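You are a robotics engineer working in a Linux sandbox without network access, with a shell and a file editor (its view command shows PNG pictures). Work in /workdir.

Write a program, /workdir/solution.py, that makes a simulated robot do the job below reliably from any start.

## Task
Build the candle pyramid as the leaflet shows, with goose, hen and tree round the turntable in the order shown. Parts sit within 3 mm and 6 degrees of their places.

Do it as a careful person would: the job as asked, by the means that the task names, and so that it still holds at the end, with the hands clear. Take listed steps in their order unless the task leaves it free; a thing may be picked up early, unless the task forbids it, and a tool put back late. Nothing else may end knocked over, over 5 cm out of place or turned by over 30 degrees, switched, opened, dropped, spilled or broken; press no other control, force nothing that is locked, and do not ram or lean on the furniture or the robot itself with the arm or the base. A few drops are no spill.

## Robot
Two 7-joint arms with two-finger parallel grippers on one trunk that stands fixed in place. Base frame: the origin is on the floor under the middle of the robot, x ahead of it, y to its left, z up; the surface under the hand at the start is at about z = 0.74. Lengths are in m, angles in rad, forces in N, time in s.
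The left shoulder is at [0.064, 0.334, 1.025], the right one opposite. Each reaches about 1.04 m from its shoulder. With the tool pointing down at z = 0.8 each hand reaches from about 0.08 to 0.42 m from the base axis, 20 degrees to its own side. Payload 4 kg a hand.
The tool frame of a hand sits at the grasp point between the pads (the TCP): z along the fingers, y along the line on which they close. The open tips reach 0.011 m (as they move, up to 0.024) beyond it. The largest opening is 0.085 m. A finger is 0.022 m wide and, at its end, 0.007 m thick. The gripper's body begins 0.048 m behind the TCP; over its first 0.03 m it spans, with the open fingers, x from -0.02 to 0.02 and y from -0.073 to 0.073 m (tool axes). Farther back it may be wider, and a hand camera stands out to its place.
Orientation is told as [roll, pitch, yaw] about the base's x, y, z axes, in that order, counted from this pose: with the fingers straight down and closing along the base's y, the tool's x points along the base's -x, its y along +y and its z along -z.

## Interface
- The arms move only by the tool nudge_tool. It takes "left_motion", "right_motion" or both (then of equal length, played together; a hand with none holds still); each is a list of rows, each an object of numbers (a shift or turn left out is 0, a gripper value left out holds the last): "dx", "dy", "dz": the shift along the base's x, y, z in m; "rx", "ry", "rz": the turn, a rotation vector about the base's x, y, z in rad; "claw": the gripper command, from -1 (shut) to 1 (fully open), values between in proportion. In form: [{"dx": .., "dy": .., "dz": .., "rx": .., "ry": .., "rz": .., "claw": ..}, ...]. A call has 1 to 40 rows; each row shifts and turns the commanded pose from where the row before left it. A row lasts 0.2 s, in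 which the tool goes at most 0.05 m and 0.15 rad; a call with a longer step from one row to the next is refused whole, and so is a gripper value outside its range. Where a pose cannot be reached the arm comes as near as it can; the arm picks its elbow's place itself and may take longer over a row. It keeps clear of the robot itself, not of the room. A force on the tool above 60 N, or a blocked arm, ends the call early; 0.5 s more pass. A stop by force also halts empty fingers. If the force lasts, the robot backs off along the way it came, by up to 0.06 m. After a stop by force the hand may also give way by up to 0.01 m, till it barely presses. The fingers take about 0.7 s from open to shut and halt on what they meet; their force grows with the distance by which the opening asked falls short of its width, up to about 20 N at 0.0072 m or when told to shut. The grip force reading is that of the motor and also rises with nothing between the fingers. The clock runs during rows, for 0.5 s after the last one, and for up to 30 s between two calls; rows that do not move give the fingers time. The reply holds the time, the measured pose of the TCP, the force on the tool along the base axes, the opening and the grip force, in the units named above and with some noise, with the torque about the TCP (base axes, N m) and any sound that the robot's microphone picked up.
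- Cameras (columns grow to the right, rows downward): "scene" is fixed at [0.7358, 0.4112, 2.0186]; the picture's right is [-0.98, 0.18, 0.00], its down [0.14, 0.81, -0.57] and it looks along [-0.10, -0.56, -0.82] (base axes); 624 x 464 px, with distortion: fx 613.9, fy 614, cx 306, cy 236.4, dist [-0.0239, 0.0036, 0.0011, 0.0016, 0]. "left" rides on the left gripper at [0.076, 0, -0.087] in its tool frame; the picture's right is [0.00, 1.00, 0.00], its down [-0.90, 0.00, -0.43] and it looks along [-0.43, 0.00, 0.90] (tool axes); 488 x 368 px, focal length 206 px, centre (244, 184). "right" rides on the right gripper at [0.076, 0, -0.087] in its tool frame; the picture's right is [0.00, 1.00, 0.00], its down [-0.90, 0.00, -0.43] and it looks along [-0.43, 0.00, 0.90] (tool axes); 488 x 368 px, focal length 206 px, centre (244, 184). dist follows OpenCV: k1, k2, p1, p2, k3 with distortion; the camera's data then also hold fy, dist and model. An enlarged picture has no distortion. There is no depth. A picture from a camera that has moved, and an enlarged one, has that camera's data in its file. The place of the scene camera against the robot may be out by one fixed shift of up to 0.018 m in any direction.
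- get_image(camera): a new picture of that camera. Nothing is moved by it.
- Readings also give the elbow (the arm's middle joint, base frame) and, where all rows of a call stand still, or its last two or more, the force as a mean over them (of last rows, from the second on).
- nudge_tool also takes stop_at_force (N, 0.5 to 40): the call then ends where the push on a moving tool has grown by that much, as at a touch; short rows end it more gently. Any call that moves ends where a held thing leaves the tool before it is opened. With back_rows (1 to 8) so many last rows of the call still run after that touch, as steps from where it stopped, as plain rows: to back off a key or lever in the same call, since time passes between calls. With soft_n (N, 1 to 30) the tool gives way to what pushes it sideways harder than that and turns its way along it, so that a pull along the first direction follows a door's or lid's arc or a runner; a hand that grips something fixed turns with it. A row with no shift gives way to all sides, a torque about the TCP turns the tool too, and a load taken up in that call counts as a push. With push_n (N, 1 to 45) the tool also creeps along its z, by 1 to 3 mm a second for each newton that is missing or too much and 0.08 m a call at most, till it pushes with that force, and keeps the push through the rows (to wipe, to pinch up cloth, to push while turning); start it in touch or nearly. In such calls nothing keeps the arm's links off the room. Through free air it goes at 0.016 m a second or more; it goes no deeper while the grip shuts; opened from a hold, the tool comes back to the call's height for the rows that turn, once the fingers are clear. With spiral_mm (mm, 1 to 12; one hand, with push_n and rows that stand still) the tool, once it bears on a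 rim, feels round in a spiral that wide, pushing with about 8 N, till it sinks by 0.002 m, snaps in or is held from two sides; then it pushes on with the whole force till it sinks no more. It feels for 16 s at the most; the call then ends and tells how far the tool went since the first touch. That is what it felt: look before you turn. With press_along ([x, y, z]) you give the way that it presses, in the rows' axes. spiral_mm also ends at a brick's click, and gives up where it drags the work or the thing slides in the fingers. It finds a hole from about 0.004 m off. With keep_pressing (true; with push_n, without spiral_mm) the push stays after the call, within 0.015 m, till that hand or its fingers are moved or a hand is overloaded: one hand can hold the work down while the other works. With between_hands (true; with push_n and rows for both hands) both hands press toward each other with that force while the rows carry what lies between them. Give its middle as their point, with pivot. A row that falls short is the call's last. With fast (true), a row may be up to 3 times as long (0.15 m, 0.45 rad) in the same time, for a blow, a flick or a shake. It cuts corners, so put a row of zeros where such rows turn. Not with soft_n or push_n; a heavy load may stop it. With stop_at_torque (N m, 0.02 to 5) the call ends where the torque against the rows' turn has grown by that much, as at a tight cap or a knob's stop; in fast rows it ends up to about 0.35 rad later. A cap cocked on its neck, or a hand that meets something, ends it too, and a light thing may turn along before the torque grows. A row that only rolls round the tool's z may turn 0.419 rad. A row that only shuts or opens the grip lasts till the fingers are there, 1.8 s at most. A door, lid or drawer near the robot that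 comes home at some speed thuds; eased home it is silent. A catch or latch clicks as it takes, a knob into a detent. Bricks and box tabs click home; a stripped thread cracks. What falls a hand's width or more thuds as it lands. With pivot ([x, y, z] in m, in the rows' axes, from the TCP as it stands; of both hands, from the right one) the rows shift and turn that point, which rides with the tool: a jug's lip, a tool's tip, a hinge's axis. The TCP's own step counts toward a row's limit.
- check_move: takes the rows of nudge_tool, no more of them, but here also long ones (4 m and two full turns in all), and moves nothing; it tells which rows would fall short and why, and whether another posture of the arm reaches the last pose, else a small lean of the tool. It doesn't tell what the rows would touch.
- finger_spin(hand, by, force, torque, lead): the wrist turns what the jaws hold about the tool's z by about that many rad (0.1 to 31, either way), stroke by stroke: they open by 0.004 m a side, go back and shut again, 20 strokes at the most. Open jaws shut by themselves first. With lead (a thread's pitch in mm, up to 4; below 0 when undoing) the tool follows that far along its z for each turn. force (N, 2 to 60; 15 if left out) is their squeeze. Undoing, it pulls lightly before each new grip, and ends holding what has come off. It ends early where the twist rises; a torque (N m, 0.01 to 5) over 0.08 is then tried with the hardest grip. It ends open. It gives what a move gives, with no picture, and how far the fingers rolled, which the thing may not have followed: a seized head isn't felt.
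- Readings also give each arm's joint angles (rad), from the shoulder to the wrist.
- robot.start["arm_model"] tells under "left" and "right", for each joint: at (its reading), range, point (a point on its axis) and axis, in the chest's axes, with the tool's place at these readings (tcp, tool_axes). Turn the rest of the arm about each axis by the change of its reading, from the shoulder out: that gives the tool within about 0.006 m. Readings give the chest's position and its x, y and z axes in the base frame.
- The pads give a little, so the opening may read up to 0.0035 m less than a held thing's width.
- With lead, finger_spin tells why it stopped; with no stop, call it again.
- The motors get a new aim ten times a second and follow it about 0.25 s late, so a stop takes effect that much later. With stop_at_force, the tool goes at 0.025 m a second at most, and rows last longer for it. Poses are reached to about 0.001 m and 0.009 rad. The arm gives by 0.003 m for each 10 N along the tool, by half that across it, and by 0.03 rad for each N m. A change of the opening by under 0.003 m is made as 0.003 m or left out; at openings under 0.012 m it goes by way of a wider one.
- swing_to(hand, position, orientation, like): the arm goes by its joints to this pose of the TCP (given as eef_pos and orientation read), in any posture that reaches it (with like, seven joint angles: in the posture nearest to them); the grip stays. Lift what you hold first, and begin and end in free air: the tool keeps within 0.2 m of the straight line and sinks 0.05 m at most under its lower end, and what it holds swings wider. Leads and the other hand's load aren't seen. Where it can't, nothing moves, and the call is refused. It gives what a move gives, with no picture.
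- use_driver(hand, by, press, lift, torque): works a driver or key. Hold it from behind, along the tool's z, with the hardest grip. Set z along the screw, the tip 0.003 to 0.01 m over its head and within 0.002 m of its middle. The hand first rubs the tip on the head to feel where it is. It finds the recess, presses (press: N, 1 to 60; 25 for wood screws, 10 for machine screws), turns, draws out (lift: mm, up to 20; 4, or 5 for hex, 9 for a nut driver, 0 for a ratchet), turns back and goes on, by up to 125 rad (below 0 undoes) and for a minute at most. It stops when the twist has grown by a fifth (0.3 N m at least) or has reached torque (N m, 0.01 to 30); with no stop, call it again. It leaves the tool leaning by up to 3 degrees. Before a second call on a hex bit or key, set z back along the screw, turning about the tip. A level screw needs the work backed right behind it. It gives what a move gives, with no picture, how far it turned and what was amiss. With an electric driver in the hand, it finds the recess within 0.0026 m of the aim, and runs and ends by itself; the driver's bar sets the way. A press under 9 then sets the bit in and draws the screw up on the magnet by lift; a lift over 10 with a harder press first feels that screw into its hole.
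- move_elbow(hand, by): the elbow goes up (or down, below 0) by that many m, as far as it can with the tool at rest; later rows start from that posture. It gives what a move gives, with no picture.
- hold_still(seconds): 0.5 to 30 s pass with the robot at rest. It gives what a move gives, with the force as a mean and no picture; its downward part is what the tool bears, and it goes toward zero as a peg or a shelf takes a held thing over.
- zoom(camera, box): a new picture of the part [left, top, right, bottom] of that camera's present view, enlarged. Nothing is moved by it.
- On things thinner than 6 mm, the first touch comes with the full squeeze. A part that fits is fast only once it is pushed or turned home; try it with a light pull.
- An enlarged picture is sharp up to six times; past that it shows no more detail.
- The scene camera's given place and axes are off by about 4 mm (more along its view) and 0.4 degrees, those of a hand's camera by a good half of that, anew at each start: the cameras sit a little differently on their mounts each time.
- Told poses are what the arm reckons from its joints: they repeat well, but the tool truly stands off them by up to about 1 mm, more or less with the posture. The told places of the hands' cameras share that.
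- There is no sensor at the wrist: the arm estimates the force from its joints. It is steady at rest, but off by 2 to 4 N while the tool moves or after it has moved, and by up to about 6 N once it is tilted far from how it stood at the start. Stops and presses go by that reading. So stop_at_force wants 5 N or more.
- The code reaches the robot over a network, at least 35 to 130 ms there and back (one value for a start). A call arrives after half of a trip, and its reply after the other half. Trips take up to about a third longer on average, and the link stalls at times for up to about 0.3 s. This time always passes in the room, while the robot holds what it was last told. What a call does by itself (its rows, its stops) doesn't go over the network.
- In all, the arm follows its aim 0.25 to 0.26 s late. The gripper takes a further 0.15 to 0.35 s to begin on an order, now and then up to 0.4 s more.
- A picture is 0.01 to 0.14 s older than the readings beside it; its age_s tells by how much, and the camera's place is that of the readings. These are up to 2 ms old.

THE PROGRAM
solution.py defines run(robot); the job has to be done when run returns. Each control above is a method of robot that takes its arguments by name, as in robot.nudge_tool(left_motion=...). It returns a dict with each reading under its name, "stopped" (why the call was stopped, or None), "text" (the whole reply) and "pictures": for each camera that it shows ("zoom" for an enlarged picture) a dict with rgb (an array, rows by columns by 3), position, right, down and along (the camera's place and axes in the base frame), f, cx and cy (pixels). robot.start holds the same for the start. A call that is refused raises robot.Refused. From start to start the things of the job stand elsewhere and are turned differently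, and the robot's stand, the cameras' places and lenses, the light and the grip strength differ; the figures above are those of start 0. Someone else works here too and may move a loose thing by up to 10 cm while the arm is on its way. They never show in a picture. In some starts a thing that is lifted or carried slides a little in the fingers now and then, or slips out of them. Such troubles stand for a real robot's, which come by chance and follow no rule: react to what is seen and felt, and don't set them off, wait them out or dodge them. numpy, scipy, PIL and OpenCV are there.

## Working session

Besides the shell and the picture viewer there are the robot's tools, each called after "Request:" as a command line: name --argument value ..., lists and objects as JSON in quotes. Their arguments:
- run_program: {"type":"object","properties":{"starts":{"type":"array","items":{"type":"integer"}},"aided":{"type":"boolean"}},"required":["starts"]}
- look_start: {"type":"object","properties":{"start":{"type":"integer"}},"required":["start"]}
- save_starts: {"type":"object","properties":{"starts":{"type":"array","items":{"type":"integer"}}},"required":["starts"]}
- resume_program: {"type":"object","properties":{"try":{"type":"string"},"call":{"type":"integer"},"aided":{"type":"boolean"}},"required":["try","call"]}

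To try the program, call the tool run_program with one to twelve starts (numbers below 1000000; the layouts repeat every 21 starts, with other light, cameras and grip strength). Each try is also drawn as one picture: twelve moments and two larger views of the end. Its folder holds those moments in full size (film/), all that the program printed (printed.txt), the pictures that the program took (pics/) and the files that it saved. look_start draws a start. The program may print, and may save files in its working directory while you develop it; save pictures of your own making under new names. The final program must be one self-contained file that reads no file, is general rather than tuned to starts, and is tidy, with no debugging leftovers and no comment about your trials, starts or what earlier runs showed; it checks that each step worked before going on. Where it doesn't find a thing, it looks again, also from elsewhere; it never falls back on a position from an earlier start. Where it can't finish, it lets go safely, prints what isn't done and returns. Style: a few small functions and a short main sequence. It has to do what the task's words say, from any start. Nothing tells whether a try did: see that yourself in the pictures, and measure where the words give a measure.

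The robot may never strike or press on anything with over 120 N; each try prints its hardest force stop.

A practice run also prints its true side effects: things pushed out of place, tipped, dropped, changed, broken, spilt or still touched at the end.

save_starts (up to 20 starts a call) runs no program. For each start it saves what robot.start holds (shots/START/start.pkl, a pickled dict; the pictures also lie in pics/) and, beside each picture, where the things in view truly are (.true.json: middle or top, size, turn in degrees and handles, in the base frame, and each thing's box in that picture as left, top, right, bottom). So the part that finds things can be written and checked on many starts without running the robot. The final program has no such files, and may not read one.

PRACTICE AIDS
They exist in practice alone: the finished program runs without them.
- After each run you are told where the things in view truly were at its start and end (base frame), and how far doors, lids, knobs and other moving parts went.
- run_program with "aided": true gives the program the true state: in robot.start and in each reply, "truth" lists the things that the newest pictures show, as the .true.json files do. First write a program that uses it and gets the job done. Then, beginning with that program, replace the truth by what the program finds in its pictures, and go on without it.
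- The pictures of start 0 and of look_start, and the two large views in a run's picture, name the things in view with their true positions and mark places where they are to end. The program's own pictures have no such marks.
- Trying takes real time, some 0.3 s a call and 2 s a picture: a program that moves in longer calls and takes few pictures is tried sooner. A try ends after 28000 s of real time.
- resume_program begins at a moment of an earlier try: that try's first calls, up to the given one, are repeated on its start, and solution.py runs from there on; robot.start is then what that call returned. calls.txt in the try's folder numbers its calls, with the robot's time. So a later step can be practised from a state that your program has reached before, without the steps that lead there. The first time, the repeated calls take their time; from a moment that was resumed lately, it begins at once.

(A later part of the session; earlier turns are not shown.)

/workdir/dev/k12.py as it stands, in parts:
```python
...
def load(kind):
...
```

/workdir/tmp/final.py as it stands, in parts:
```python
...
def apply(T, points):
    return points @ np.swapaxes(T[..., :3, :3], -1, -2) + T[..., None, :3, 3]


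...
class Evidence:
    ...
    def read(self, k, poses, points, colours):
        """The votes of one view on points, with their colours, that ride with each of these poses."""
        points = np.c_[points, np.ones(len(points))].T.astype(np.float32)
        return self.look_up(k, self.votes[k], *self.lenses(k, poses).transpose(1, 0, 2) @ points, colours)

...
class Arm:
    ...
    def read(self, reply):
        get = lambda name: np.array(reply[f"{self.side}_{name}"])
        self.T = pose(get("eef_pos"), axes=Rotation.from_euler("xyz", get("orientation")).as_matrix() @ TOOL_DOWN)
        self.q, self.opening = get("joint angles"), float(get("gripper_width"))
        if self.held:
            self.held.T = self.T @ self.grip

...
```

```bash
cd /workdir && export OPENBLAS_NUM_THREADS=1 && cat > dev/k18.py <<'E'
exec(open('/workdir/dev/logs.py').read())
rows=[]
for d in sorted(glob.glob('/workdir/runs/0[12][0-9]_start*')):
    if int(d.split('/')[-1][:3])<int(sys.argv[1]): continue
    try: N=pickle.load(open(d+'/notes.pkl','rb'))
    except: continue
    for j,n in enumerate(N):
        if n['line'].split()[3]!='down': continue
        er=[m for m in N[j:j+16] if m['line'].split()[3]=='error'][:2]
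        if len(er)<2 or 'vane' not in er[0]['line']: continue
        h=[h for h in er[0]['hands'] if h[0]]
        if not h or any(x[0] for x in er[1]['hands']): continue
        i,grip,width,aim=h[0];T=[m['things'][i][1] for m in er];H=[[t for k,t in m['things'] if k=='hub'][0] for m in er]
        tool=inv(grip);e=[float(x) for x in __import__('re').findall(r'-?\d+\.\d',er[1]['line'].split('[')[1])]
        move=apply(inv(T[0])@T[1],tool[None,:3,3])[0]-tool[:3,3];dh=gap(inv(T[0])@H[0],inv(T[0])@H[1])[3:]/DEG
        rows.append((width,e[5],f"{d[-11:]:>11} {n['line'].split()[0]:>4} at {(tool[:3,3]*1000).round()} z {tool[:3,2].round(1)} move {(move*1000).round(1)} hub {dh.round(1)} err {e[3:]}"))
for w,y,l in sorted(rows):
    if w<.004: print(l)
E
python3 dev/k18.py 19
```

```text
020_start28  670 at [103.  -6.   2.] z [-0.9  0.4  0.3] move [ -0.5  -8.7 -10.3] hub [-1.2  3.1  2.3] err [-0.0, 2.7, -5.5]
024_start24  721 at [ 67. -10.  -2.] z [-0.6  0.6  0.4] move [ 0.  -5.6 -8.7] hub [2.7 3.9 0.6] err [0.1, 2.1, -5.4]
020_start28  615 at [105.   3.   7.] z [-1.  -0.1 -0.1] move [  1.9  -8.4 -10.5] hub [ 1.1 -0.  -0.3] err [-0.2, 2.6, -3.9]
021_start33  735 at [101.   7.  10.] z [-0.9 -0.4 -0.3] move [  1.   -7.9 -11.1] hub [-0.5  2.5  0.8] err [0.1, 3.1, -3.9]
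019_start31  894 at [70. -7.  0.] z [-0.9  0.4  0.3] move [-0.4 -4.7 -6.1] hub [ 0.4  1.1 -0.3] err [-0.4, 2.7, -3.6]
019_start56  678 at [93. 14. 13.] z [-0.3 -0.8 -0.5] move [ 2.2 -5.7 -9.3] hub [0.7 2.3 0.1] err [0.4, 2.8, -3.1]
019_start56  742 at [99. 12. 12.] z [-0.6 -0.7 -0.4] move [ 1.3 -3.  -6.6] hub [0.3 1.1 0.4] err [-0.3, 2.8, -2.9]
021_start33  613 at [99.  9. 12.] z [-0.7 -0.6 -0.4] move [ 3.2 -6.7 -8.8] hub [ 0.7 -0.7 -0.1] err [0.1, 2.7, -2.9]
022_start39 1060 at [108.  -3.   3.] z [-1.   0.2  0.1] move [ 1.1 -3.9 -8.1] hub [ 0.6  0.1 -0.1] err [-0.1, 2.9, -2.5]
022_start21 1130 at [96. 14. 13.] z [-0.6 -0.7 -0.4] move [ 2.1 -5.3 -8.7] hub [ 1.1  1.9 -0.5] err [-0.0, 2.2, -2.4]
024_start25  614 at [98.  8. 12.] z [-0.7 -0.6 -0.4] move [ 1.9 -3.2 -6.8] hub [-0.1  0.2 -0. ] err [-0.4, 3.0, -2.2]
019_start56  804 at [103.   8.   9.] z [-0.9 -0.4 -0.3] move [  2.8  -4.2 -12.1] hub [-0.3  2.9 -0.8] err [-0.3, 3.0, -2.1]
020_start29  710 at [94. 12. 14.] z [-0.4 -0.8 -0.5] move [  3.2  -3.9 -10.5] hub [0.3 0.4 1.4] err [1.1, 3.2, -2.1]
019_start31  699 at [101.   8.  10.] z [-0.9 -0.4 -0.3] move [ 1.8 -4.8 -9.7] hub [ 0.8  1.1 -0.2] err [-0.7, 3.0, -2.0]
024_start25  775 at [99. 10. 12.] z [-0.6 -0.7 -0.4] move [  2.6  -1.4 -13.3] hub [-1.1  2.8 -0.1] err [0.2, 3.3, -1.8]
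024_start65  606 at [94. 14. 14.] z [-0.3 -0.8 -0.5] move [ 1.7 -3.4 -7.5] hub [ 0.7  0.9 -0. ] err [0.0, 3.1, -1.8]
024_start25  658 at [99. 11. 12.] z [-0.6 -0.7 -0.4] move [ 1.8 -2.6 -7.3] hub [ 0.8  0.4 -0.7] err [-0.5, 3.3, -1.7]
019_start53  679 at [103.  -7.   0.] z [-0.9  0.4  0.3] move [ 0.7 -1.3 -6.5] hub [ 0.3 -0.   0.4] err [0.2, 2.9, -1.6]
021_start40  564 at [55. 15. 14.] z [-0.  -0.8 -0.5] move [ 1.5 -1.2 -2.6] hub [0.1 0.  0.1] err [-0.1, 2.8, -1.6]
021_start40  617 at [71. -2.  4.] z [-1.   0.2  0.1] move [ 0.2 -2.1 -4.5] hub [ 0.1  0.6 -0.1] err [0.5, 3.0, -1.6]
022_start21 1054 at [99. 11. 12.] z [-0.6 -0.6 -0.4] move [ 1.7 -1.4 -7.3] hub [-0. -0. -0.] err [-0.2, 3.0, -1.5]
021_start34  702 at [60. 15. 14.] z [-0.4 -0.8 -0.5] move [ 4.  -1.6 -8.1] hub [-1.3  1.2  0.7] err [1.7, 3.4, -1.3]
021_start40  661 at [99. 12. 12.] z [-0.6 -0.6 -0.4] move [ 2.8 -4.2 -7.9] hub [ 1.7 -1.4 -0.6] err [0.3, 3.2, -1.1]
024_start24  604 at [68. 13. 13.] z [-0.7 -0.6 -0.4] move [ 2.6 -1.6 -5.1] hub [ 0.7 -0.7  0.1] err [1.1, 3.2, -1.1]
021_start33  571 at [88. 13. 14.] z [ 0.  -0.8 -0.5] move [ 1.7 -1.2 -5.7] hub [-0.1  0.2  0. ] err [2.0, 3.3, -1.0]
019_start31  608 at [54. 16. 14.] z [-0.  -0.9 -0.5] move [ 1.9 -1.3 -3.2] hub [ 0.2 -0.1  0. ] err [1.2, 3.5, -0.9]
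022_start39  961 at [54. 14. 14.] z [-0.  -0.9 -0.5] move [ 2.3 -1.8 -4.4] hub [ 0.2  0.9 -0.1] err [1.0, 3.3, -0.9]
020_start27  688 at [67. 14. 12.] z [-0.6 -0.6 -0.4] move [ 2.6 -3.  -8.4] hub [ 1.7  1.2 -0.3] err [1.1, 3.0, -0.8]
020_start29  665 at [55. 15. 14.] z [-0.  -0.8 -0.5] move [ 1.9 -0.5 -3.3] hub [0.1 0.  0.1] err [-0.7, 3.2, -0.7]
024_start65  708 at [94. 15. 14.] z [-0.3 -0.8 -0.5] move [  2.7  -2.5 -10.8] hub [-1.   1.1 -0.2] err [1.8, 3.2, -0.7]
019_start31  655 at [99. 12. 11.] z [-0.6 -0.7 -0.4] move [  2.5  -1.3 -15. ] hub [ 1.4  3.  -0.3] err [0.3, 3.5, -0.5]
020_start27  632 at [56. 15. 14.] z [ 0.  -0.8 -0.5] move [ 2.3 -1.2 -2.3] hub [ 1.3 -1.1  0.8] err [-0.3, 3.1, -0.5]
024_start24  653 at [103.   7.   9.] z [-0.9 -0.4 -0.3] move [ 1.1 -1.5 -5.8] hub [ 0.1  0.1 -0.1] err [0.2, 3.1, -0.5]
022_start39 1012 at [94. 14. 14.] z [-0.4 -0.8 -0.5] move [ 1.9 -0.4 -6.1] hub [-0.7  0.2  0.1] err [0.3, 3.6, -0.4]
024_start65  652 at [103.   7.  10.] z [-0.9 -0.4 -0.3] move [ 2.5 -2.  -6.4] hub [ 0.9 -0.3  0. ] err [0.2, 3.4, -0.4]
021_start33  663 at [104.  -3.   4.] z [-1.   0.2  0.1] move [ 1.7 -2.1 -6. ] hub [ 0.2 -1.1 -0.2] err [-0.3, 3.6, -0.2]
021_start38  592 at [99. 11. 11.] z [-0.6 -0.6 -0.4] move [ 0.9 -1.  -5.4] hub [-0.1 -0.2  0.1] err [-0.1, 3.3, -0.2]
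022_start21 1007 at [94. 13. 13.] z [-0.3 -0.8 -0.5] move [ 1.8 -0.4 -4. ] hub [ 0.1 -0.6  0. ] err [-0.8, 3.3, -0.2]
021_start34  651 at [61. 13. 12.] z [-0.3 -0.8 -0.4] move [ 1.9  0.1 -6. ] hub [-0.6  0.6  0.2] err [3.3, 3.9, -0.1]
024_start25  704 at [103.  -1.   3.] z [-1.   0.1  0.1] move [ 0.4 -1.9 -6.3] hub [ 0.3 -0.3 -0.3] err [0.3, 3.6, -0.1]
022_start39 1115 at [88. 14. 14.] z [-0.  -0.8 -0.5] move [ 2.   0.2 -3.8] hub [ 0.2 -0.3 -0. ] err [0.0, 3.4, 0.0]
019_start53  735 at [88. 16. 16.] z [-0.  -0.8 -0.5] move [ 1.6  0.9 -3.1] hub [0.4 0.1 0.1] err [1.0, 3.5, 0.1]
022_start30  790 at [88. 13. 13.] z [-0.  -0.9 -0.5] move [ 2.1 -0.  -4.4] hub [-0.5 -1.   0.3] err [2.2, 3.1, 0.2]
019_start53  807 at [61. 15. 16.] z [-0.4 -0.8 -0.5] move [ 3.2  1.8 -6.5] hub [1.2 3.7 0.4] err [1.8, 3.6, 0.5]
021_start38  650 at [102.  12.  14.] z [-0.3 -0.8 -0.5] move [  2.5   0.4 -11.8] hub [ 1.4  3.1 -0.8] err [1.2, 2.8, 0.5]
021_start40  722 at [66. 11. 12.] z [-0.7 -0.6 -0.4] move [ 1.2 -1.7 -3. ] hub [ 1.  -2.6 -0.9] err [-0.0, 3.1, 0.5]
020_start28  568 at [88. 11. 14.] z [-0.  -0.8 -0.5] move [ 1.5 -3.  -6.5] hub [0.1 0.6 0.2] err [-0.5, 2.9, 0.6]
022_start30  855 at [90. 14. 14.] z [-0.1 -0.8 -0.5] move [  2.6  -1.4 -12. ] hub [ 1.9  3.4 -2.1] err [-0.1, 3.7, 0.8]
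```

```bash
cd /workdir && ls src dev && wc -l src/*.py && grep -n "^def \|^class \|    def " src/k_task.py
```

```text
dev:
__pycache__
b1.py
b10.py
b11.py
b12.py
b2.py
b3.py
b4.py
b5.py
b6.py
b7.py
b8.py
b9.py
bench.py
build.py
c.py
c1.py
c2.py
c_shapes_tunable.py
col1.py
col2.py
col3.py
col4.py
col5.py
ed.py
exp1.py
exp2.py
explore1.py
explore2.py
f1.py
f2.py
g1.py
g10.py
g11.py
g12.py
g2.py
g3.py
g4.py
g5.py
g6.py
g7.py
g8.py
g9.py
h1.py
h2.py
h3.py
h4.py
h5.py
h6.py
h7.py
h8.py
h9.py
head.txt
k0.py
k1.py
k10.py
k11.py
k12.py
k13.py
k14.py
k15.py
k16.py
k17.py
k18.py
k2.py
k3.py
k4.py
k5.py
k6.py
k7.py
k8.py
k9.py
last.py
lib.py
lib2.py
logs.py
m0.py
m1.py
n.py
p.py
p1.py
pr.py
q.py
q1.py
q2.py
q3.py
q4.py
q5.py
q6.py
r1.py
r2.py
runner.py
s1.py
show.py
stops.py
t1.py
t10.py
t11.py
t12.py
t13.py
t2.py
t3.py
t4.py
t5.py
t6.py
t7.py
t8.py
t9.py
top.py
tune.py
v.py
w.py
w1.py
w2.py
z.py

src:
__pycache__
a_math.py
b_solid.py
c_shapes.py
d_view.py
e_fit.py
f_find.py
g_arm.py
h_path.py
i_grasp.py
j_rig.py
k_task.py
l_survey.py
m_main.py
    93 src/a_math.py
   129 src/b_solid.py
   117 src/c_shapes.py
   118 src/d_view.py
    94 src/e_fit.py
   389 src/f_find.py
   174 src/g_arm.py
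    99 src/h_path.py
   277 src/i_grasp.py
   254 src/j_rig.py
   626 src/k_task.py
   276 src/l_survey.py
    74 src/m_main.py
  2720 total
20:class Seat:
23:    def __init__(self, kind, anchor, at, yaw=0):
27:    def poses(self):
30:    def nearest(self, T, height=0.0):
36:    def error(self, T):
40:    def rest(self, T):
44:    def takes(self, thing, doubt=1.0):
47:    def grips(self, thing):
53:def within(step, mm, degrees):
57:def all_of(rig, kind):
61:def kept_in(rig, holder):
67:def free_seats(rig, kind):
87:def pyramid(rig):
107:def outline(thing, grow=1.25):
112:def locate(rig, thing, views, spread=LOOSE):
131:def tell_ends(rig, thing, views):
143:def follow_spin(rig, rotor, views, anyhow=False):
160:def measure(rig, thing, seat, afresh=False):
185:def near_seat(thing, seat):
196:def watch(rig, worker, postures, seat):
205:    def cost(eye):
226:def lift_of(thing):
231:def in_place(rig, thing, arms):
242:def close_on(rig, arm, thing, width, tool):
255:def let_go(rig, arm):
262:def release(rig, arm, seat):
272:def stayed(rig, arm, holder, carried):
282:def lift(rig, arm):
296:def pick(rig, arm, thing, width, tool, postures):
316:def hand_over(rig, giver, width, tool):
327:def insert(rig, arm, seat):
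347:def put(rig, arm, seat, tool, postures):
364:def spinning(rig, rotor, angle):
387:def spin(rig, rotor, arc, arm, width, tool, start, way):
401:def prongs():
410:def raking(rig, part):
432:def pokes(skin, way, count=300):
442:def shoving(rig, part, clouds=None):
464:def push(rig, arm, part, opening, shift, access):
478:def resting_places(rig, arm, space):
495:def set_down(rig, arm):
512:def handicap(rig, thing):
519:def fetch(rig, parts, clouds=None):
532:def recover(rig, parts):
537:def freeing(rig, part):
543:    def way_without(things):
555:def hemmed_in(rig, part):
567:def plan(rig, kind):
586:    def space(*without, angle=0.0):
592:    def first(arm):
599:    def last(arm, count):
```

```bash
cd /workdir && sed -n 1,362p src/k_task.py
```

```text
# ---------------------------------------------------------------- seats

FIGURES = ("goose", "hen", "tree")
STEPS = ("turntable",) + FIGURES + ("column", "yoke", "candle", "hub", "vane")
ROTORS = {"turntable": 3, "hub": 6}     # how many times a full turn of each repeats its looks

# How far a part goes into (or over) what takes it, and how many turns about its z are as good.
FITS = {"turntable": (14, 24), "goose": (4, 1), "hen": (4, 1), "tree": (4, 24), "column": (12, 24), "yoke": (47, 3),
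        "candle": (16, 24), "hub": (16, 24), "vane": (19, 1)}
VANE_SAG = pose((0.7 * MM, 0, 1.1 * MM), 3.4 * DEG * Y)     # a vane's own weight tips it within its hole's play

# Where the holders keep their parts: kind of holder, kinds of part, poses in the holder's frame.
SLOTS = {"stand": (("column", "candle"), pose(grid((-30, 30), (-55, 0, 55), [14.2]) * MM)),
         "rack": (("vane",), pose(grid([0], np.arange(-2.5, 3) * 55, [33.6]) * MM, -3.2 * DEG * X))}
SLOT_MIDDLE = 22 * MM                                       # how high over the table the holders' holes have their middle


class Seat:
    """A place for a part of some kind on another thing."""

    def __init__(self, kind, anchor, at, yaw=0):
        self.kind, self.anchor, self.local = kind, anchor, pose(np.multiply(at, MM), Z * yaw * DEG)
        self.depth, self.repeats = FITS[kind][0] * MM, FITS[kind][1]

    def poses(self):
        return self.anchor.T @ self.local @ yawed(np.arange(self.repeats) * 2 * np.pi / self.repeats)

    def nearest(self, T, height=0.0):
        """The pose at this height over the seat that is turned most like T."""
        R = (inv(self.anchor.T @ self.local) @ T)[:3, :3]
        yaw, step = np.arctan2(R[1, 0] - R[0, 1], R[0, 0] + R[1, 1]), 2 * np.pi / self.repeats
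        return self.anchor.T @ self.local @ pose(height * Z, Z * (yaw if self.repeats > 6 else step * round(yaw / step)))

    def error(self, T):
        """Shift and turn of a part at T from the seat, in the seat's axes."""
        return gap(np.eye(4), inv(self.nearest(T)) @ T)

    def rest(self, T):
        """Where a part that is put in at T comes to rest."""
        return self.nearest(T) @ (VANE_SAG if self.kind == "vane" else np.eye(4))

    def takes(self, thing, doubt=1.0):
        return within(gap(self.rest(thing.T), thing.T), 2.8 * doubt, 5 * doubt)

    def grips(self, thing):
        """Whether a part has gone in far enough to stay there."""
        error = self.error(thing.T)
        return within(error * [1, 1, 0, 1, 1, 1], 6, 20) and -0.005 < error[2] < 0.6 * min(self.depth, 0.012)


def within(step, mm, degrees):
    return norm(step[:3]) < mm * MM and norm(step[3:]) < degrees * DEG


def all_of(rig, kind):
    return [thing for thing in rig.things if thing.kind == kind]


def kept_in(rig, holder):
    """The parts that stand in the slots of a stand or a rack."""
    slots = holder.T @ SLOTS[holder.kind][1] if holder.kind in SLOTS else []
    return [thing for thing in rig.things if any(norm((slot - thing.T)[:3, 3]) < 5 * MM for slot in slots)]


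def free_seats(rig, kind):
    """The seats that the next part of this kind may take."""
    anchors = all_of(rig, "hub" if kind == "vane" else "turntable" if kind in FIGURES + ("hub",) else "base")
    if kind in FIGURES:
        rings = THIRDS
        for other in rig.things:
            if other.seat and other.kind in FIGURES:
                ahead = 120 * (FIGURES.index(kind) - FIGURES.index(other.kind))
                rings = [np.arctan2(*other.seat.local[1::-1, 3]) / DEG + ahead]
        places = [(polar(RING_CIRCLE, a, 22), a + 90) for a in rings]
    else:
        places = {"turntable": [(31 * Z, 0)], "yoke": [(148.5 * Z, 0)], "hub": [(148.3 * Z, 0)],
                  "column": [(polar(SOCKET_CIRCLE, a, 31.8), 0) for a in THIRDS],
                  "candle": [(polar(CUP_CIRCLE, a + 180, 32), 0) for a in THIRDS],
                  "vane": [(polar(HOLE_CIRCLE, a, 28.1), a) for a in SIXTHS]}[kind]
    taken = [thing.seat.local[:3, 3] for thing in all_of(rig, kind) if thing.seat]
    return [Seat(kind, anchor, at, yaw) for anchor in anchors for at, yaw in places
            if (anchor.seat or anchor.kind == "base") and all(norm(at * MM - other) > MM for other in taken)]


def pyramid(rig):
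    """The parts as they will stand when all is built."""
    built = types.SimpleNamespace(things=rig.things[:1])
    for kind in STEPS:
        while seats := free_seats(built, kind):
            built.things.append(Thing(kind, seats[0].poses()[0], seats[0]))
            if kind in FIGURES:
                break
    return built.things[1:]


# ---------------------------------------------------------------- measuring

LOOSE = np.repeat([3 * MM, 4 * DEG], 3)
# How far what takes a part may be from where it is believed to be: three shifts (mm) and three turns (degrees).
PLAY = {name: np.array(spread) * np.repeat([MM, DEG], 3) for name, spread in (
    ("base", (2, 2, 1, 0.2, 0.2, 1)), ("turntable", (1.5, 1.5, 1, 0.5, 0.5, 6)),
    ("shaft", (0.4, 0.4, 0.5, 0.1, 0.1, 0.1)), ("hub", (2, 2, 1, 2, 2, 6)))}


def outline(thing, grow=1.25):
    middle = thing.shape.middle
    return apply(thing.T, middle + grow * (thing.shape.corners - middle))


def locate(rig, thing, views, spread=LOOSE):
    """Fit a thing afresh, from farther off too in case it has shifted; returns whether the pictures show it."""
    others, best, middle = [t for t in rig.things if t is not thing], None, pose(thing.shape.middle)
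    for count, size in enumerate((0, 1, 2, 1, 3, 2) * 3):
        trial = Thing(thing.kind, best.T if count % 2 else thing.T)
        if size:
            shake(trial, views, others, size * spread)
        fit([trial], views, [spread], others)
        trial.score = trial.match - 0.02 * bool(count) - 6 * norm(gap(thing.T @ middle, trial.T @ middle)[:3])
        best = trial if not best or trial.score > best.score else best
        if best.match > 0.78 - 0.02 * count:
            break
    rig.note("locate", best, views, count, gap(thing.T, best.T))
    if seen := best.match > max(DOUBT, SURE - 0.1 - 0.04 * thing.failures):
        rig.place(thing, best.T)
    thing.match = best.match
    return seen


def tell_ends(rig, thing, views):
    """Weigh a part against its likeness turned end for end, and believe the one that all pictures so far favour."""
    if thing.faith < 0.25:
        twin = Thing(thing.kind, flipped(thing))
        fit([twin], views, [LOOSE], [t for t in rig.things if t is not thing])
        thing.faith += thing.match - twin.match
        rig.note("ends", thing, twin, thing.faith)
        if thing.faith < -0.03:
            thing.faith = -thing.faith
            rig.place(thing, twin.T)


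def follow_spin(rig, rotor, views, anyhow=False):
    """Find how far the turntable or the hub has spun, by the rims of its holes and what stands in them."""
    edges, span = [rotor.shape.rims[:, :6]], 180 / (1 if anyhow else ROTORS[rotor.kind])
    angles = np.arange(-span, span, 1.0) * DEG
    for rider in [t for t in rig.riders(rotor) if t.kind not in ROTORS]:
        T, sharp = inv(rotor.T) @ rider.T, rider.shape.edges[rider.shape.edges[:, 12] > 0][::8]
        edges.append(np.c_[apply(T, sharp[:, :3]), sharp[:, 3:6] @ T[:3, :3].T])
    votes = np.zeros(len(angles))
    for view in views:
        seen = Thing(rotor.kind, rotor.T)
        fit([seen], [view], [PLAY[rotor.kind] * [1, 1, 1, 1, 1, 0.001]], [t for t in rig.things if t is not rotor])
        votes += edge_votes(view, seen.T @ yawed(angles), np.vstack(edges), 1.6)
    if votes.max() > 1.15 * votes[abs(angles) < 3.5 * DEG].max():
        rig.note("spun", rotor, angles[votes.argmax()] / DEG, votes.max() / votes[abs(angles) < 3.5 * DEG].max())
        rig.place(rotor, rotor.T @ yawed(angles[votes.argmax()]))


def measure(rig, thing, seat, afresh=False):
    """Fit a part and its anchor (which, afresh, may have spun) in the same pictures; returns the part's error."""
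    anchor, points = seat.anchor, np.vstack([outline(thing), seat.nearest(thing.T)[:3, 3] + 0.05 * BALL])
    views = rig.pictures(thing, points, rig.arms)
    if anchor.kind == "turntable":
        rig.place(anchor, anchor.seat.nearest(anchor.T))
    if anchor.kind in ROTORS and thing.kind not in ROTORS:
        (follow_rotor if afresh else follow_spin)(rig, anchor, views)
        locate(rig, anchor, views, PLAY[anchor.kind])
    if not locate(rig, thing, views):
        raise Trouble(f"the {thing.kind} is not seen where it should be")
    if afresh or not rig.holder():
        tell_ends(rig, thing, views)
    trials = [Thing(t.kind, t.T) for t in (thing, anchor)]
    others = [t for t in rig.things if t not in (thing, anchor)]
    fit(trials, views, [LOOSE, PLAY["shaft" if thing.kind == "hub" else anchor.kind]], others, 2.5 * MM)
    rig.note("measure", *trials, views, gap(anchor.T, trials[1].T))
    if trials[1].mismatch > 1 - DOUBT:
        raise Trouble(f"the {anchor.kind} is not seen where it should be")
    for t, trial in zip((thing, anchor), trials):
        rig.place(t, trial.T)
    rig.note("error", thing, seat.error(thing.T))
    return seat.error(thing.T)


def near_seat(thing, seat):
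    """Points and normals on a part and its anchor round the joint between them."""
    joint = seat.nearest(thing.T, seat.depth / 2)[:3, 3]
    rows = []
    for t in (thing, seat.anchor):
        skin = np.c_[apply(t.T, t.shape.skin[:, :3]), t.shape.skin[:, 3:6] @ t.T[:3, :3].T]
        skin = skin[norm(skin[:, :3] - joint) < max(0.035, 0.6 * thing.shape.radius)]
        rows.append(skin[::len(skin) // 60 + 1])
    return np.hsplit(np.vstack(rows), 2)


def watch(rig, worker, postures, seat):
    """Bring the other arm's camera to where it will see a part over its seat, from another side than the worker's."""
    arm, tool = rig.other(worker), worker.forward(postures[:1])[0][0]
    part = Thing(worker.held.kind, pose(seat.depth * seat.anchor.T[:3, 2]) @ tool @ worker.grip)
    points, normals = near_seat(part, seat)
    middle, things = points.mean(0), [part] + [t for t in rig.things if t is not worker.held]
    sight, body = unit((tool @ HAND_CAMERA)[:3, 3] - middle), body_of([worker], postures[0])
    taken = np.vstack([worker.cloud(q) for q in postures])

    def cost(eye):
        way = unit(eye - middle)
        seen = in_sight(eye, points[normals @ way > 0.1], things, body).mean()
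        return 4 * (1 - seen) + 3 * (way @ sight) ** 2 + 3 * norm(eye - middle) + way[2] ** 2

    ways = bearing(*grid(range(0, 360, 20), (22, 38, 55)).T)
    eyes = [(distance, way) for distance in (0.27, 0.36, 0.48, 0.65, 0.85) for way in ways]
    tools = np.array([viewpoints(middle, *eye) for eye in eyes])
    costs = arm.postures(tools.reshape(-1, 4, 4))[1].min(1).reshape(len(eyes), -1)
    costs = np.array([cost(middle + distance * way) if np.isfinite(c).any() else np.inf
                      for (distance, way), c in zip(eyes, costs)])
    costs += 0.6 * min(3, rig.setbacks) * CHANCE.random(len(costs))
    camera = arm.T @ HAND_CAMERA
    x, y, z = apply(inv(camera), middle[None])[0]
    framed = abs(x) < 0.8 * z and -0.65 * z < y < 0.15 * z
    if not framed or cost(camera[:3, 3]) > costs.min() + 1.2 or rig.in_the_way(arm, taken):
        rig.travel(arm, tools.reshape(-1, 4, 4), np.repeat(costs, tools.shape[1]), taken)


# ---------------------------------------------------------------- handling the parts

def lift_of(thing):
    """How a part is first moved: out of a socket along its axis, else straight up."""
    return 0.035 * (thing.T[:3, 2] if thing.T[2, 2] > np.cos(6 * DEG) else Z)


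def in_place(rig, thing, arms):
    """Look at a thing before it is gripped; False if it has shifted so far that the grasp needs planning anew."""
    before, views = thing.T, rig.pictures(thing, outline(thing, 1.5), arms)
    if not locate(rig, thing, views):
        if not rig.holder():
            rig.forget(thing)
        raise Trouble(f"the {thing.kind} is not where it was")
    tell_ends(rig, thing, views)
    return within(gap(before, thing.T), 4, 6)


def close_on(rig, arm, thing, width, tool):
    """From a stand-off, move in to a grasp (given in the part's frame) and shut the fingers on the right width."""
    goal = thing.T @ tool
    stopped = (rig.slide(arm, *backed(goal, (0.8, 0.45)))
               or rig.slide(arm, goal, pace=0.005, stop_at_force=10) or rig.slide(arm, opening=0))
    rig.note("closed", stopped, arm.opening, width)
    arm.width = width
    if stopped or not -min(4.5 * MM, 0.6 * width) < arm.opening - width < 2.5 * MM:
        let_go(rig, arm)
        raise Trouble(f"the {arm.side} hand did not get its hold on the {thing.kind}")
    arm.held, arm.grip = thing, inv(arm.T) @ thing.T


def let_go(rig, arm):
    arm.held = None
    rig.slide(arm, opening=max(arm.width + GRIP_PLAY, arm.opening + 4 * MM))
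    rig.slide(arm, *backed(arm.aim, [0.3]), pace=0.01)
    rig.slide(arm, *backed(arm.aim, [0.7]))


def release(rig, arm, seat):
    """Leave a part in its seat, and count it as placed unless the pictures show otherwise."""
    thing = arm.held
    let_go(rig, arm)
    thing.seat, thing.T = seat, seat.rest(thing.T)
    measure(rig, thing, seat)
    if not seat.takes(thing):
        thing.seat, thing.failures = None, thing.failures + 1


def stayed(rig, arm, holder, carried):
    """Whether the pictures show a holder where it stood, rather than carried along with the part drawn from it."""
    views = rig.pictures(arm.held, arm.held.T[:3, 3] - 0.03 * Z + 0.07 * BALL, [arm])
    trials = [Thing(holder.kind, T) for T in (holder.T, carried @ holder.T)]
    for trial in trials:
        fit([trial], views, [LOOSE], [t for t in rig.things if t is not holder])
    rig.note("stayed", *trials, views)
    return trials[0].match >= trials[1].match


def lift(rig, arm):
    """Raise a part that was just gripped; one in a holder is first set upright, so that it does not bind in its hole."""
    thing, start = arm.held, arm.aim
    holder = next((t for t in rig.things if thing in kept_in(rig, t)), None)
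    way = [pose(lift_of(thing)) @ start]
    if holder:
        pivot = thing.T[:3, 3] + (holder.T[2, 3] + SLOT_MIDDLE - thing.T[2, 3]) * thing.T[:3, 2]
        way = pose(pivot + np.outer((0, 0.035), Z), np.cross(thing.T[:3, 2], Z)) @ pose(-pivot) @ start
    if rig.slide(arm, *way, pace=0.005, stop_at_force=20) or holder and not stayed(rig, arm, holder, arm.aim @ inv(start)):
        rig.slide(arm, start, pace=0.005, stop_at_force=8)
        let_go(rig, arm)
        raise Trouble(f"the {thing.kind} would not come free")


def pick(rig, arm, thing, width, tool, postures):
    """Take a part up. One that sits well in a seat is left; a vane stuck in the hub would lift it, and is pressed home."""
    tool, rig.part = inv(thing.T) @ tool, thing
    rig.slide(arm, opening=width + GRIP_PLAY)
    rig.go(arm, postures[1], postures[::2])
    if not in_place(rig, thing, [arm]):
        return
    if seat := next((seat for seat in free_seats(rig, thing.kind) if seat.grips(thing)), None):
        measure(rig, thing, seat)
        if seat.takes(thing):
            thing.seat = seat
            return
    close_on(rig, arm, thing, width, tool)
    if seat and thing.kind == "vane":
        rig.slide(arm, seat.nearest(thing.T) @ inv(arm.grip), pace=0.002, stop_at_force=10)
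        release(rig, arm, seat)
    else:
        lift(rig, arm)


def hand_over(rig, giver, width, tool):
    taker, thing = rig.other(giver), giver.held
    giving, taking = rig.meeting(giver, tool, width)
    rig.slide(taker, opening=width + GRIP_PLAY)
    rig.go(giver, giving)
    rig.go(taker, taking[1], meeting=True)
    if in_place(rig, thing, rig.arms):
        close_on(rig, taker, thing, width, tool)
        let_go(rig, giver)


def insert(rig, arm, seat):
    """Line a held part up by the pictures and lower it home; if it catches, try a little to either side."""
    thing, height = arm.held, seat.depth
    over = lambda z: seat.nearest(thing.T, z) @ inv(arm.grip)
    unseen = unit((rig.other(arm).T @ HAND_CAMERA - thing.T)[:3, 3] * [1, 1, 0])
    for aside in pose(np.outer((0, 0, 1.5, -1.5), unseen * MM)):
        for _ in range(3):
            rig.slide(arm, over(height + 3 * MM), pace=0.005, stop_at_force=8)
            measure(rig, thing, seat)
            rig.note("aim", seat.error(arm.aim @ arm.grip))
            if within(seat.error(arm.aim @ arm.grip) * [1, 1, 0, 1, 1, 1], 0.6, 1.5):
                break
        way = [aside @ over(height + 1.5 * MM), aside @ over(height - 3 * MM), over(-0.5 * MM)]
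        rig.slide(arm, *way, pace=0.002, stop_at_force=6)
        rig.note("down", bool(getattr(rig.robot, "last", {}).get("stopped")), seat.error(thing.T))
        if (height := min(measure(rig, thing, seat)[2], seat.depth)) < 2.2 * MM:
            return
    raise Trouble(f"the {thing.kind} would not go in")


def put(rig, arm, seat, tool, postures):
    """Bring a held part to its seat, unless it proves to sit so far askew in the hand that a new plan is needed."""
    thing = arm.held
    watch(rig, arm, postures, seat)
    rig.go(arm, postures[2])
    watch(rig, arm, postures, seat)
    measure(rig, thing, seat, afresh=True)
    try:
        if within(gap(tool, seat.nearest(thing.T) @ inv(arm.grip)), 4, 6):
            insert(rig, arm, seat)
    finally:
        if arm.held and seat.grips(thing):
            release(rig, arm, seat)
        elif arm.held and (rise := seat.depth + HOVER - seat.error(thing.T)[2]) > 0.01:
            rig.slide(arm, pose(rise * seat.anchor.T[:3, 2]) @ arm.aim, pace=0.01)
```

```bash
cd /workdir && cat src/m_main.py && cat dev/k18.py && cat src/c_shapes.py
```

```text
# ---------------------------------------------------------------- the job

SETBACKS = (Trouble, ValueError, cv2.error)     # the last two come from fits that the pictures give too little to go on


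def undone(rig):
    """The leaflet's steps that are not done, in their order."""
    return [kind for kind in STEPS if sum(bool(thing.seat) for thing in all_of(rig, kind)) < KIT[kind]]


def due(rig):
    """The steps to work on: any that have come undone since they were finished, and the one that the work has reached."""
    reached = max([STEPS.index(thing.kind) for thing in rig.things if thing.seat], default=0)
    return undone(rig)[:1 + sum(STEPS.index(kind) < reached for kind in undone(rig))]


def advance(rig):
    """Do the next action towards the first step that is due; parts that it would hem in are moved away first."""
    kinds, holder = due(rig), rig.holder()
    if holder and (holder.held.kind not in kinds or holder.held.failures > 2 and CHANCE.random() < 0.5):
        return set_down(rig, holder)
    later = [t for t in rig.things if t.kind in undone(rig)[len(kinds):] and not t.seat and t.failures < 3]
    rescues = (recover(rig, [part]) for part in later if not holder and rig.setbacks < 4 and hemmed_in(rig, part))
    plans = (plan(rig, kind) for kind in ([holder.held.kind] if holder else kinds))
    if not (action := next(filter(None, itertools.chain(rescues, plans)), None)):
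        for part in all_of(rig, kinds[0]):
            part.failures += 1
        raise Trouble(f"no way was found to bring a {kinds[0]} to its place")
    action()


def build(rig):
    """Work through the steps, looking everything over after each setback and at the end."""
    unsure, most, actions = False, 0, 0
    while actions + 3 * rig.setbacks < PATIENCE:
        try:
            if not rig.things:
                survey(rig)
            elif unsure or rig.leads or not undone(rig):
                review(rig)
                if not undone(rig):
                    return
            unsure, actions = False, actions + 1
            advance(rig)
        except SETBACKS as trouble:
            print(f"Setback: {trouble}.")
            rig.note("trouble", trouble)
            unsure, rig.headroom, rig.setbacks = True, 0, rig.setbacks + 1
            if rig.part:
                rig.part.failures += 1
        if (seated := sum(bool(thing.seat) for thing in rig.things)) > most:
            most, actions, rig.setbacks = seated, 0, 0


def withdraw(rig):
    """Lay down whatever is still held and draw both hands back."""
    for _ in range(4):
        try:
            if holder := rig.holder():
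                set_down(rig, holder)
            return rig.park_both()
        except SETBACKS as trouble:
            print(f"Setback: {trouble}.")
            rig.setbacks += 1


def run(robot):
    rig = Rig(robot)
    build(rig)
    if undone(rig):
        withdraw(rig)
    print("Not done: " + ", ".join(undone(rig)) if undone(rig) else "The pyramid is built.")
exec(open('/workdir/dev/logs.py').read())
rows=[]
for d in sorted(glob.glob('/workdir/runs/0[12][0-9]_start*')):
    if int(d.split('/')[-1][:3])<int(sys.argv[1]): continue
    try: N=pickle.load(open(d+'/notes.pkl','rb'))
    except: continue
    for j,n in enumerate(N):
        if n['line'].split()[3]!='down': continue
        er=[m for m in N[j:j+16] if m['line'].split()[3]=='error'][:2]
        if len(er)<2 or 'vane' not in er[0]['line']: continue
        h=[h for h in er[0]['hands'] if h[0]]
        if not h or any(x[0] for x in er[1]['hands']): continue
        i,grip,width,aim=h[0];T=[m['things'][i][1] for m in er];H=[[t for k,t in m['things'] if k=='hub'][0] for m in er]
        tool=inv(grip);e=[float(x) for x in __import__('re').findall(r'-?\d+\.\d',er[1]['line'].split('[')[1])]
        move=apply(inv(T[0])@T[1],tool[None,:3,3])[0]-tool[:3,3];dh=gap(inv(T[0])@H[0],inv(T[0])@H[1])[3:]/DEG
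        rows.append((width,e[5],f"{d[-11:]:>11} {n['line'].split()[0]:>4} at {(tool[:3,3]*1000).round()} z {tool[:3,2].round(1)} move {(move*1000).round(1)} hub {dh.round(1)} err {e[3:]}"))
for w,y,l in sorted(rows):
    if w<.004: print(l)


# ---------------------------------------------------------------- the kit (z up, origin under the middle)

THIRDS = (90, 210, 330)
SIXTHS = range(0, 360, 60)
SOCKET_CIRCLE, CUP_CIRCLE, RING_CIRCLE, HOLE_CIRCLE = 74, 94, 34, 21
BLADE_ROLL = 32


def rounded(radius, top, bevel):
    a = np.arange(0, 91, 30) * DEG
    return list(zip(radius - bevel + bevel * np.cos(a), top - bevel + bevel * np.sin(a)))


def square_rim(half, z, at):
    return np.array([[-half, -half, z], [half, -half, z], [half, half, z], [-half, half, z]]) + at


def base_shape():
    solids = lathe([(118, 0), (118, 8.5)], sides=64, spacing=4)
    solids += lathe([(116.7, 12.8), (116.7, 18.3)], RED, sides=64, spacing=4)
    solids += lathe([(114, 17.3)] + rounded(114, 30, 2), sides=64, spacing=4) + lathe([(13, 30), (13, 46)], OTHER)
    rims = [round_rim(5.8, 46)]
    for a in THIRDS:
        socket, cup = polar(SOCKET_CIRCLE, a), polar(CUP_CIRCLE, a + 180)
        solids += lathe([(12, 30), (12, 43.8)], RED, socket)
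        solids += lathe([(17, 30), (17, 31), (10.7, 31), (10.7, 48)], OTHER, cup)
        rims += [round_rim(6.7, 43.8, socket), round_rim(8.4, 48, cup)]
    return Shape(solids, rims)


def turntable_shape():
    solids = lathe([(2.7, 0), (4, 1.3), (4, 16)]) + lathe([(52, 16), (52, 22)], sides=48)
    solids += lathe([(4, 22), (4, 162.7), (2.7, 164)])
    rings = polar(RING_CIRCLE, THIRDS)
    for ring in rings:
        solids += lathe([(14.7, 22), (14.7, 26)], RED, ring)
    return Shape(solids, [round_rim(11.6, 26, ring) for ring in rings])


def column_shape():
    return Shape(lathe([(3.7, 0), (5, 1.4), (5, 12), (9.5, 12), (9.5, 17), (6.3, 22), (8.2, 27.5), (6.1, 36), (7.2, 50),
                        (7.7, 64), (7.4, 80), (6.4, 96), (8.2, 102), (6.3, 107), (9.5, 112), (9.5, 117.5), (5, 117.5),
                        (5, 129.6), (3.7, 131)]))


def yoke_shape():
    solids, holes = lathe([(16.2, 0), (16.2, 12)], RED), [(6.8, (0, 0, 0))]
    for a in THIRDS:
        solids += lathe([(14.9, 0), (14.9, 12)], RED, polar(SOCKET_CIRCLE, a))
        solids += block((0, SOCKET_CIRCLE), (-9, 9), (-0.1, 12.1), RED, 1.5, yawed(a * DEG))
        holes.append((7.1, polar(SOCKET_CIRCLE, a)))
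    return Shape(solids, [round_rim(r, z, at, way) for r, at in holes for z, way in ((12, 1), (0, -1))])


def hub_shape():
    solids = lathe([(12, 0), (12, 6)]) + lathe([(31, 6)] + rounded(31, 28.1, 1), sides=48)
    solids += lathe([(7.9, 28.1), (7, 32.1), (7.9, 37), (7.9, 47.1), (2, 54)], RED)
    return Shape(solids, [rim(apply(yawed(k * DEG), square_rim(4.2, 28.1, X * HOLE_CIRCLE))) for k in SIXTHS])


def vane_shape():
    outline = [(27.9, 7.9), (93, 22.8), (98.5, 20.9), (102.8, 12.4), (106, 3)]
    blade = np.array([(x, k * y, j * 1.27) for x, y in outline for k in (1, -1) for j in (1, -1)])
    return Shape(block((-4.3, 37.7), (-5.1, 5.1), (0, 10.5), bevel=1, spacing=1.5)
                 + block((-3.9, 3.9), (-3.9, 3.9), (-19, 1), bevel=0.5, spacing=1.5)
                 + [Solid(apply(pose(5 * Z, X * BLADE_ROLL * DEG), blade), spacing=2)])


def foot(stem, top):
    return lathe([(11, 0.6), (11, 5.9)], GREEN) + lathe([(stem, 5.9), (stem, top)], OTHER)


def bird_shape(colour, head, features):
    solids = foot(2.3, 14) + egg((-1, 0, 21), (14, 8.5, 9), colour) + egg((9.4, 0, head), 4.1, colour)
    solids += taper((6.8, 0, 25), (9.4, 0, head), (4, 2.9), colour)
    solids += taper((12.4, 0, head), (16.6, 0, head - 1), (1.8, 0.7), OTHER)
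    return Shape(solids + features)


def stand_shape():
    solids = block((-55, 55), (-80, 80), (0, 13.7), bevel=2, spacing=4)
    for at in grid((-30, 30), (-55, 0, 55), [0]):
        solids += lathe([(12, 13.7), (12, 27)], at=at)
    return Shape(solids)


def rack_shape():
    solids = block((-20, 60), (-160, 160), (0, 11.7), bevel=2, spacing=4)
    solids += block((31.5, 38.5), (-160, 160), (11.7, 33), bevel=1, spacing=3)
    pitches = np.arange(-2.5, 3) * 55
    for y in pitches:
        solids += block((-8.4, 8.4), (y - 8.4, y + 8.4), (11.7, 31.8), bevel=0.5)
    return Shape(solids, [rim(square_rim(4.2, 31.8, y * Y)) for y in pitches])


def tripod_shape():
    solids = []
    for a in THIRDS:
        solids += lathe([(12, 0), (12, 14)], at=polar(SOCKET_CIRCLE, a))
        solids += block((0, SOCKET_CIRCLE), (-6, 6), (0, 4), place=yawed(a * DEG))
    return Shape(solids)


SHAPES = {
    "base": base_shape(), "turntable": turntable_shape(), "column": column_shape(), "yoke": yoke_shape(),
    "hub": hub_shape(), "vane": vane_shape(), "stand": stand_shape(), "rack": rack_shape(), "tripod": tripod_shape(),
    "candle": Shape(lathe([(6, 0), (7, 1), (7, 71), (3.4, 75)], YELLOW)),
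    "goose": bird_shape(WHITE, 46, taper((-10, 0, 23), (-16.4, 0, 27.7), (6, 0.8), WHITE)),
    "hen": bird_shape(RED, 34.2, taper((-10, 0, 23), (-16, 0, 36), (4.9, 1.6), OTHER) + egg((8.9, 0, 38.6), 2.3, RED)),
    "tree": Shape(foot(2.7, 25) + egg((0, 0, 37), (13.4, 13.4, 13.6), GREEN)),
    "block": Shape(block((-40, 40), (-40, 40), (0, 16), bevel=2, spacing=4) + lathe([(16, 16), (16, 32)]),
                   [round_rim(5, 32)]),
    "leaflet": Shape([Solid([(x, y, z) for x, z in ((0, 0), (-3, 5), (150, 264), (155, 262), (195, 0))
                             for y in (-210, 210)], OTHER, 8)]),
}
```

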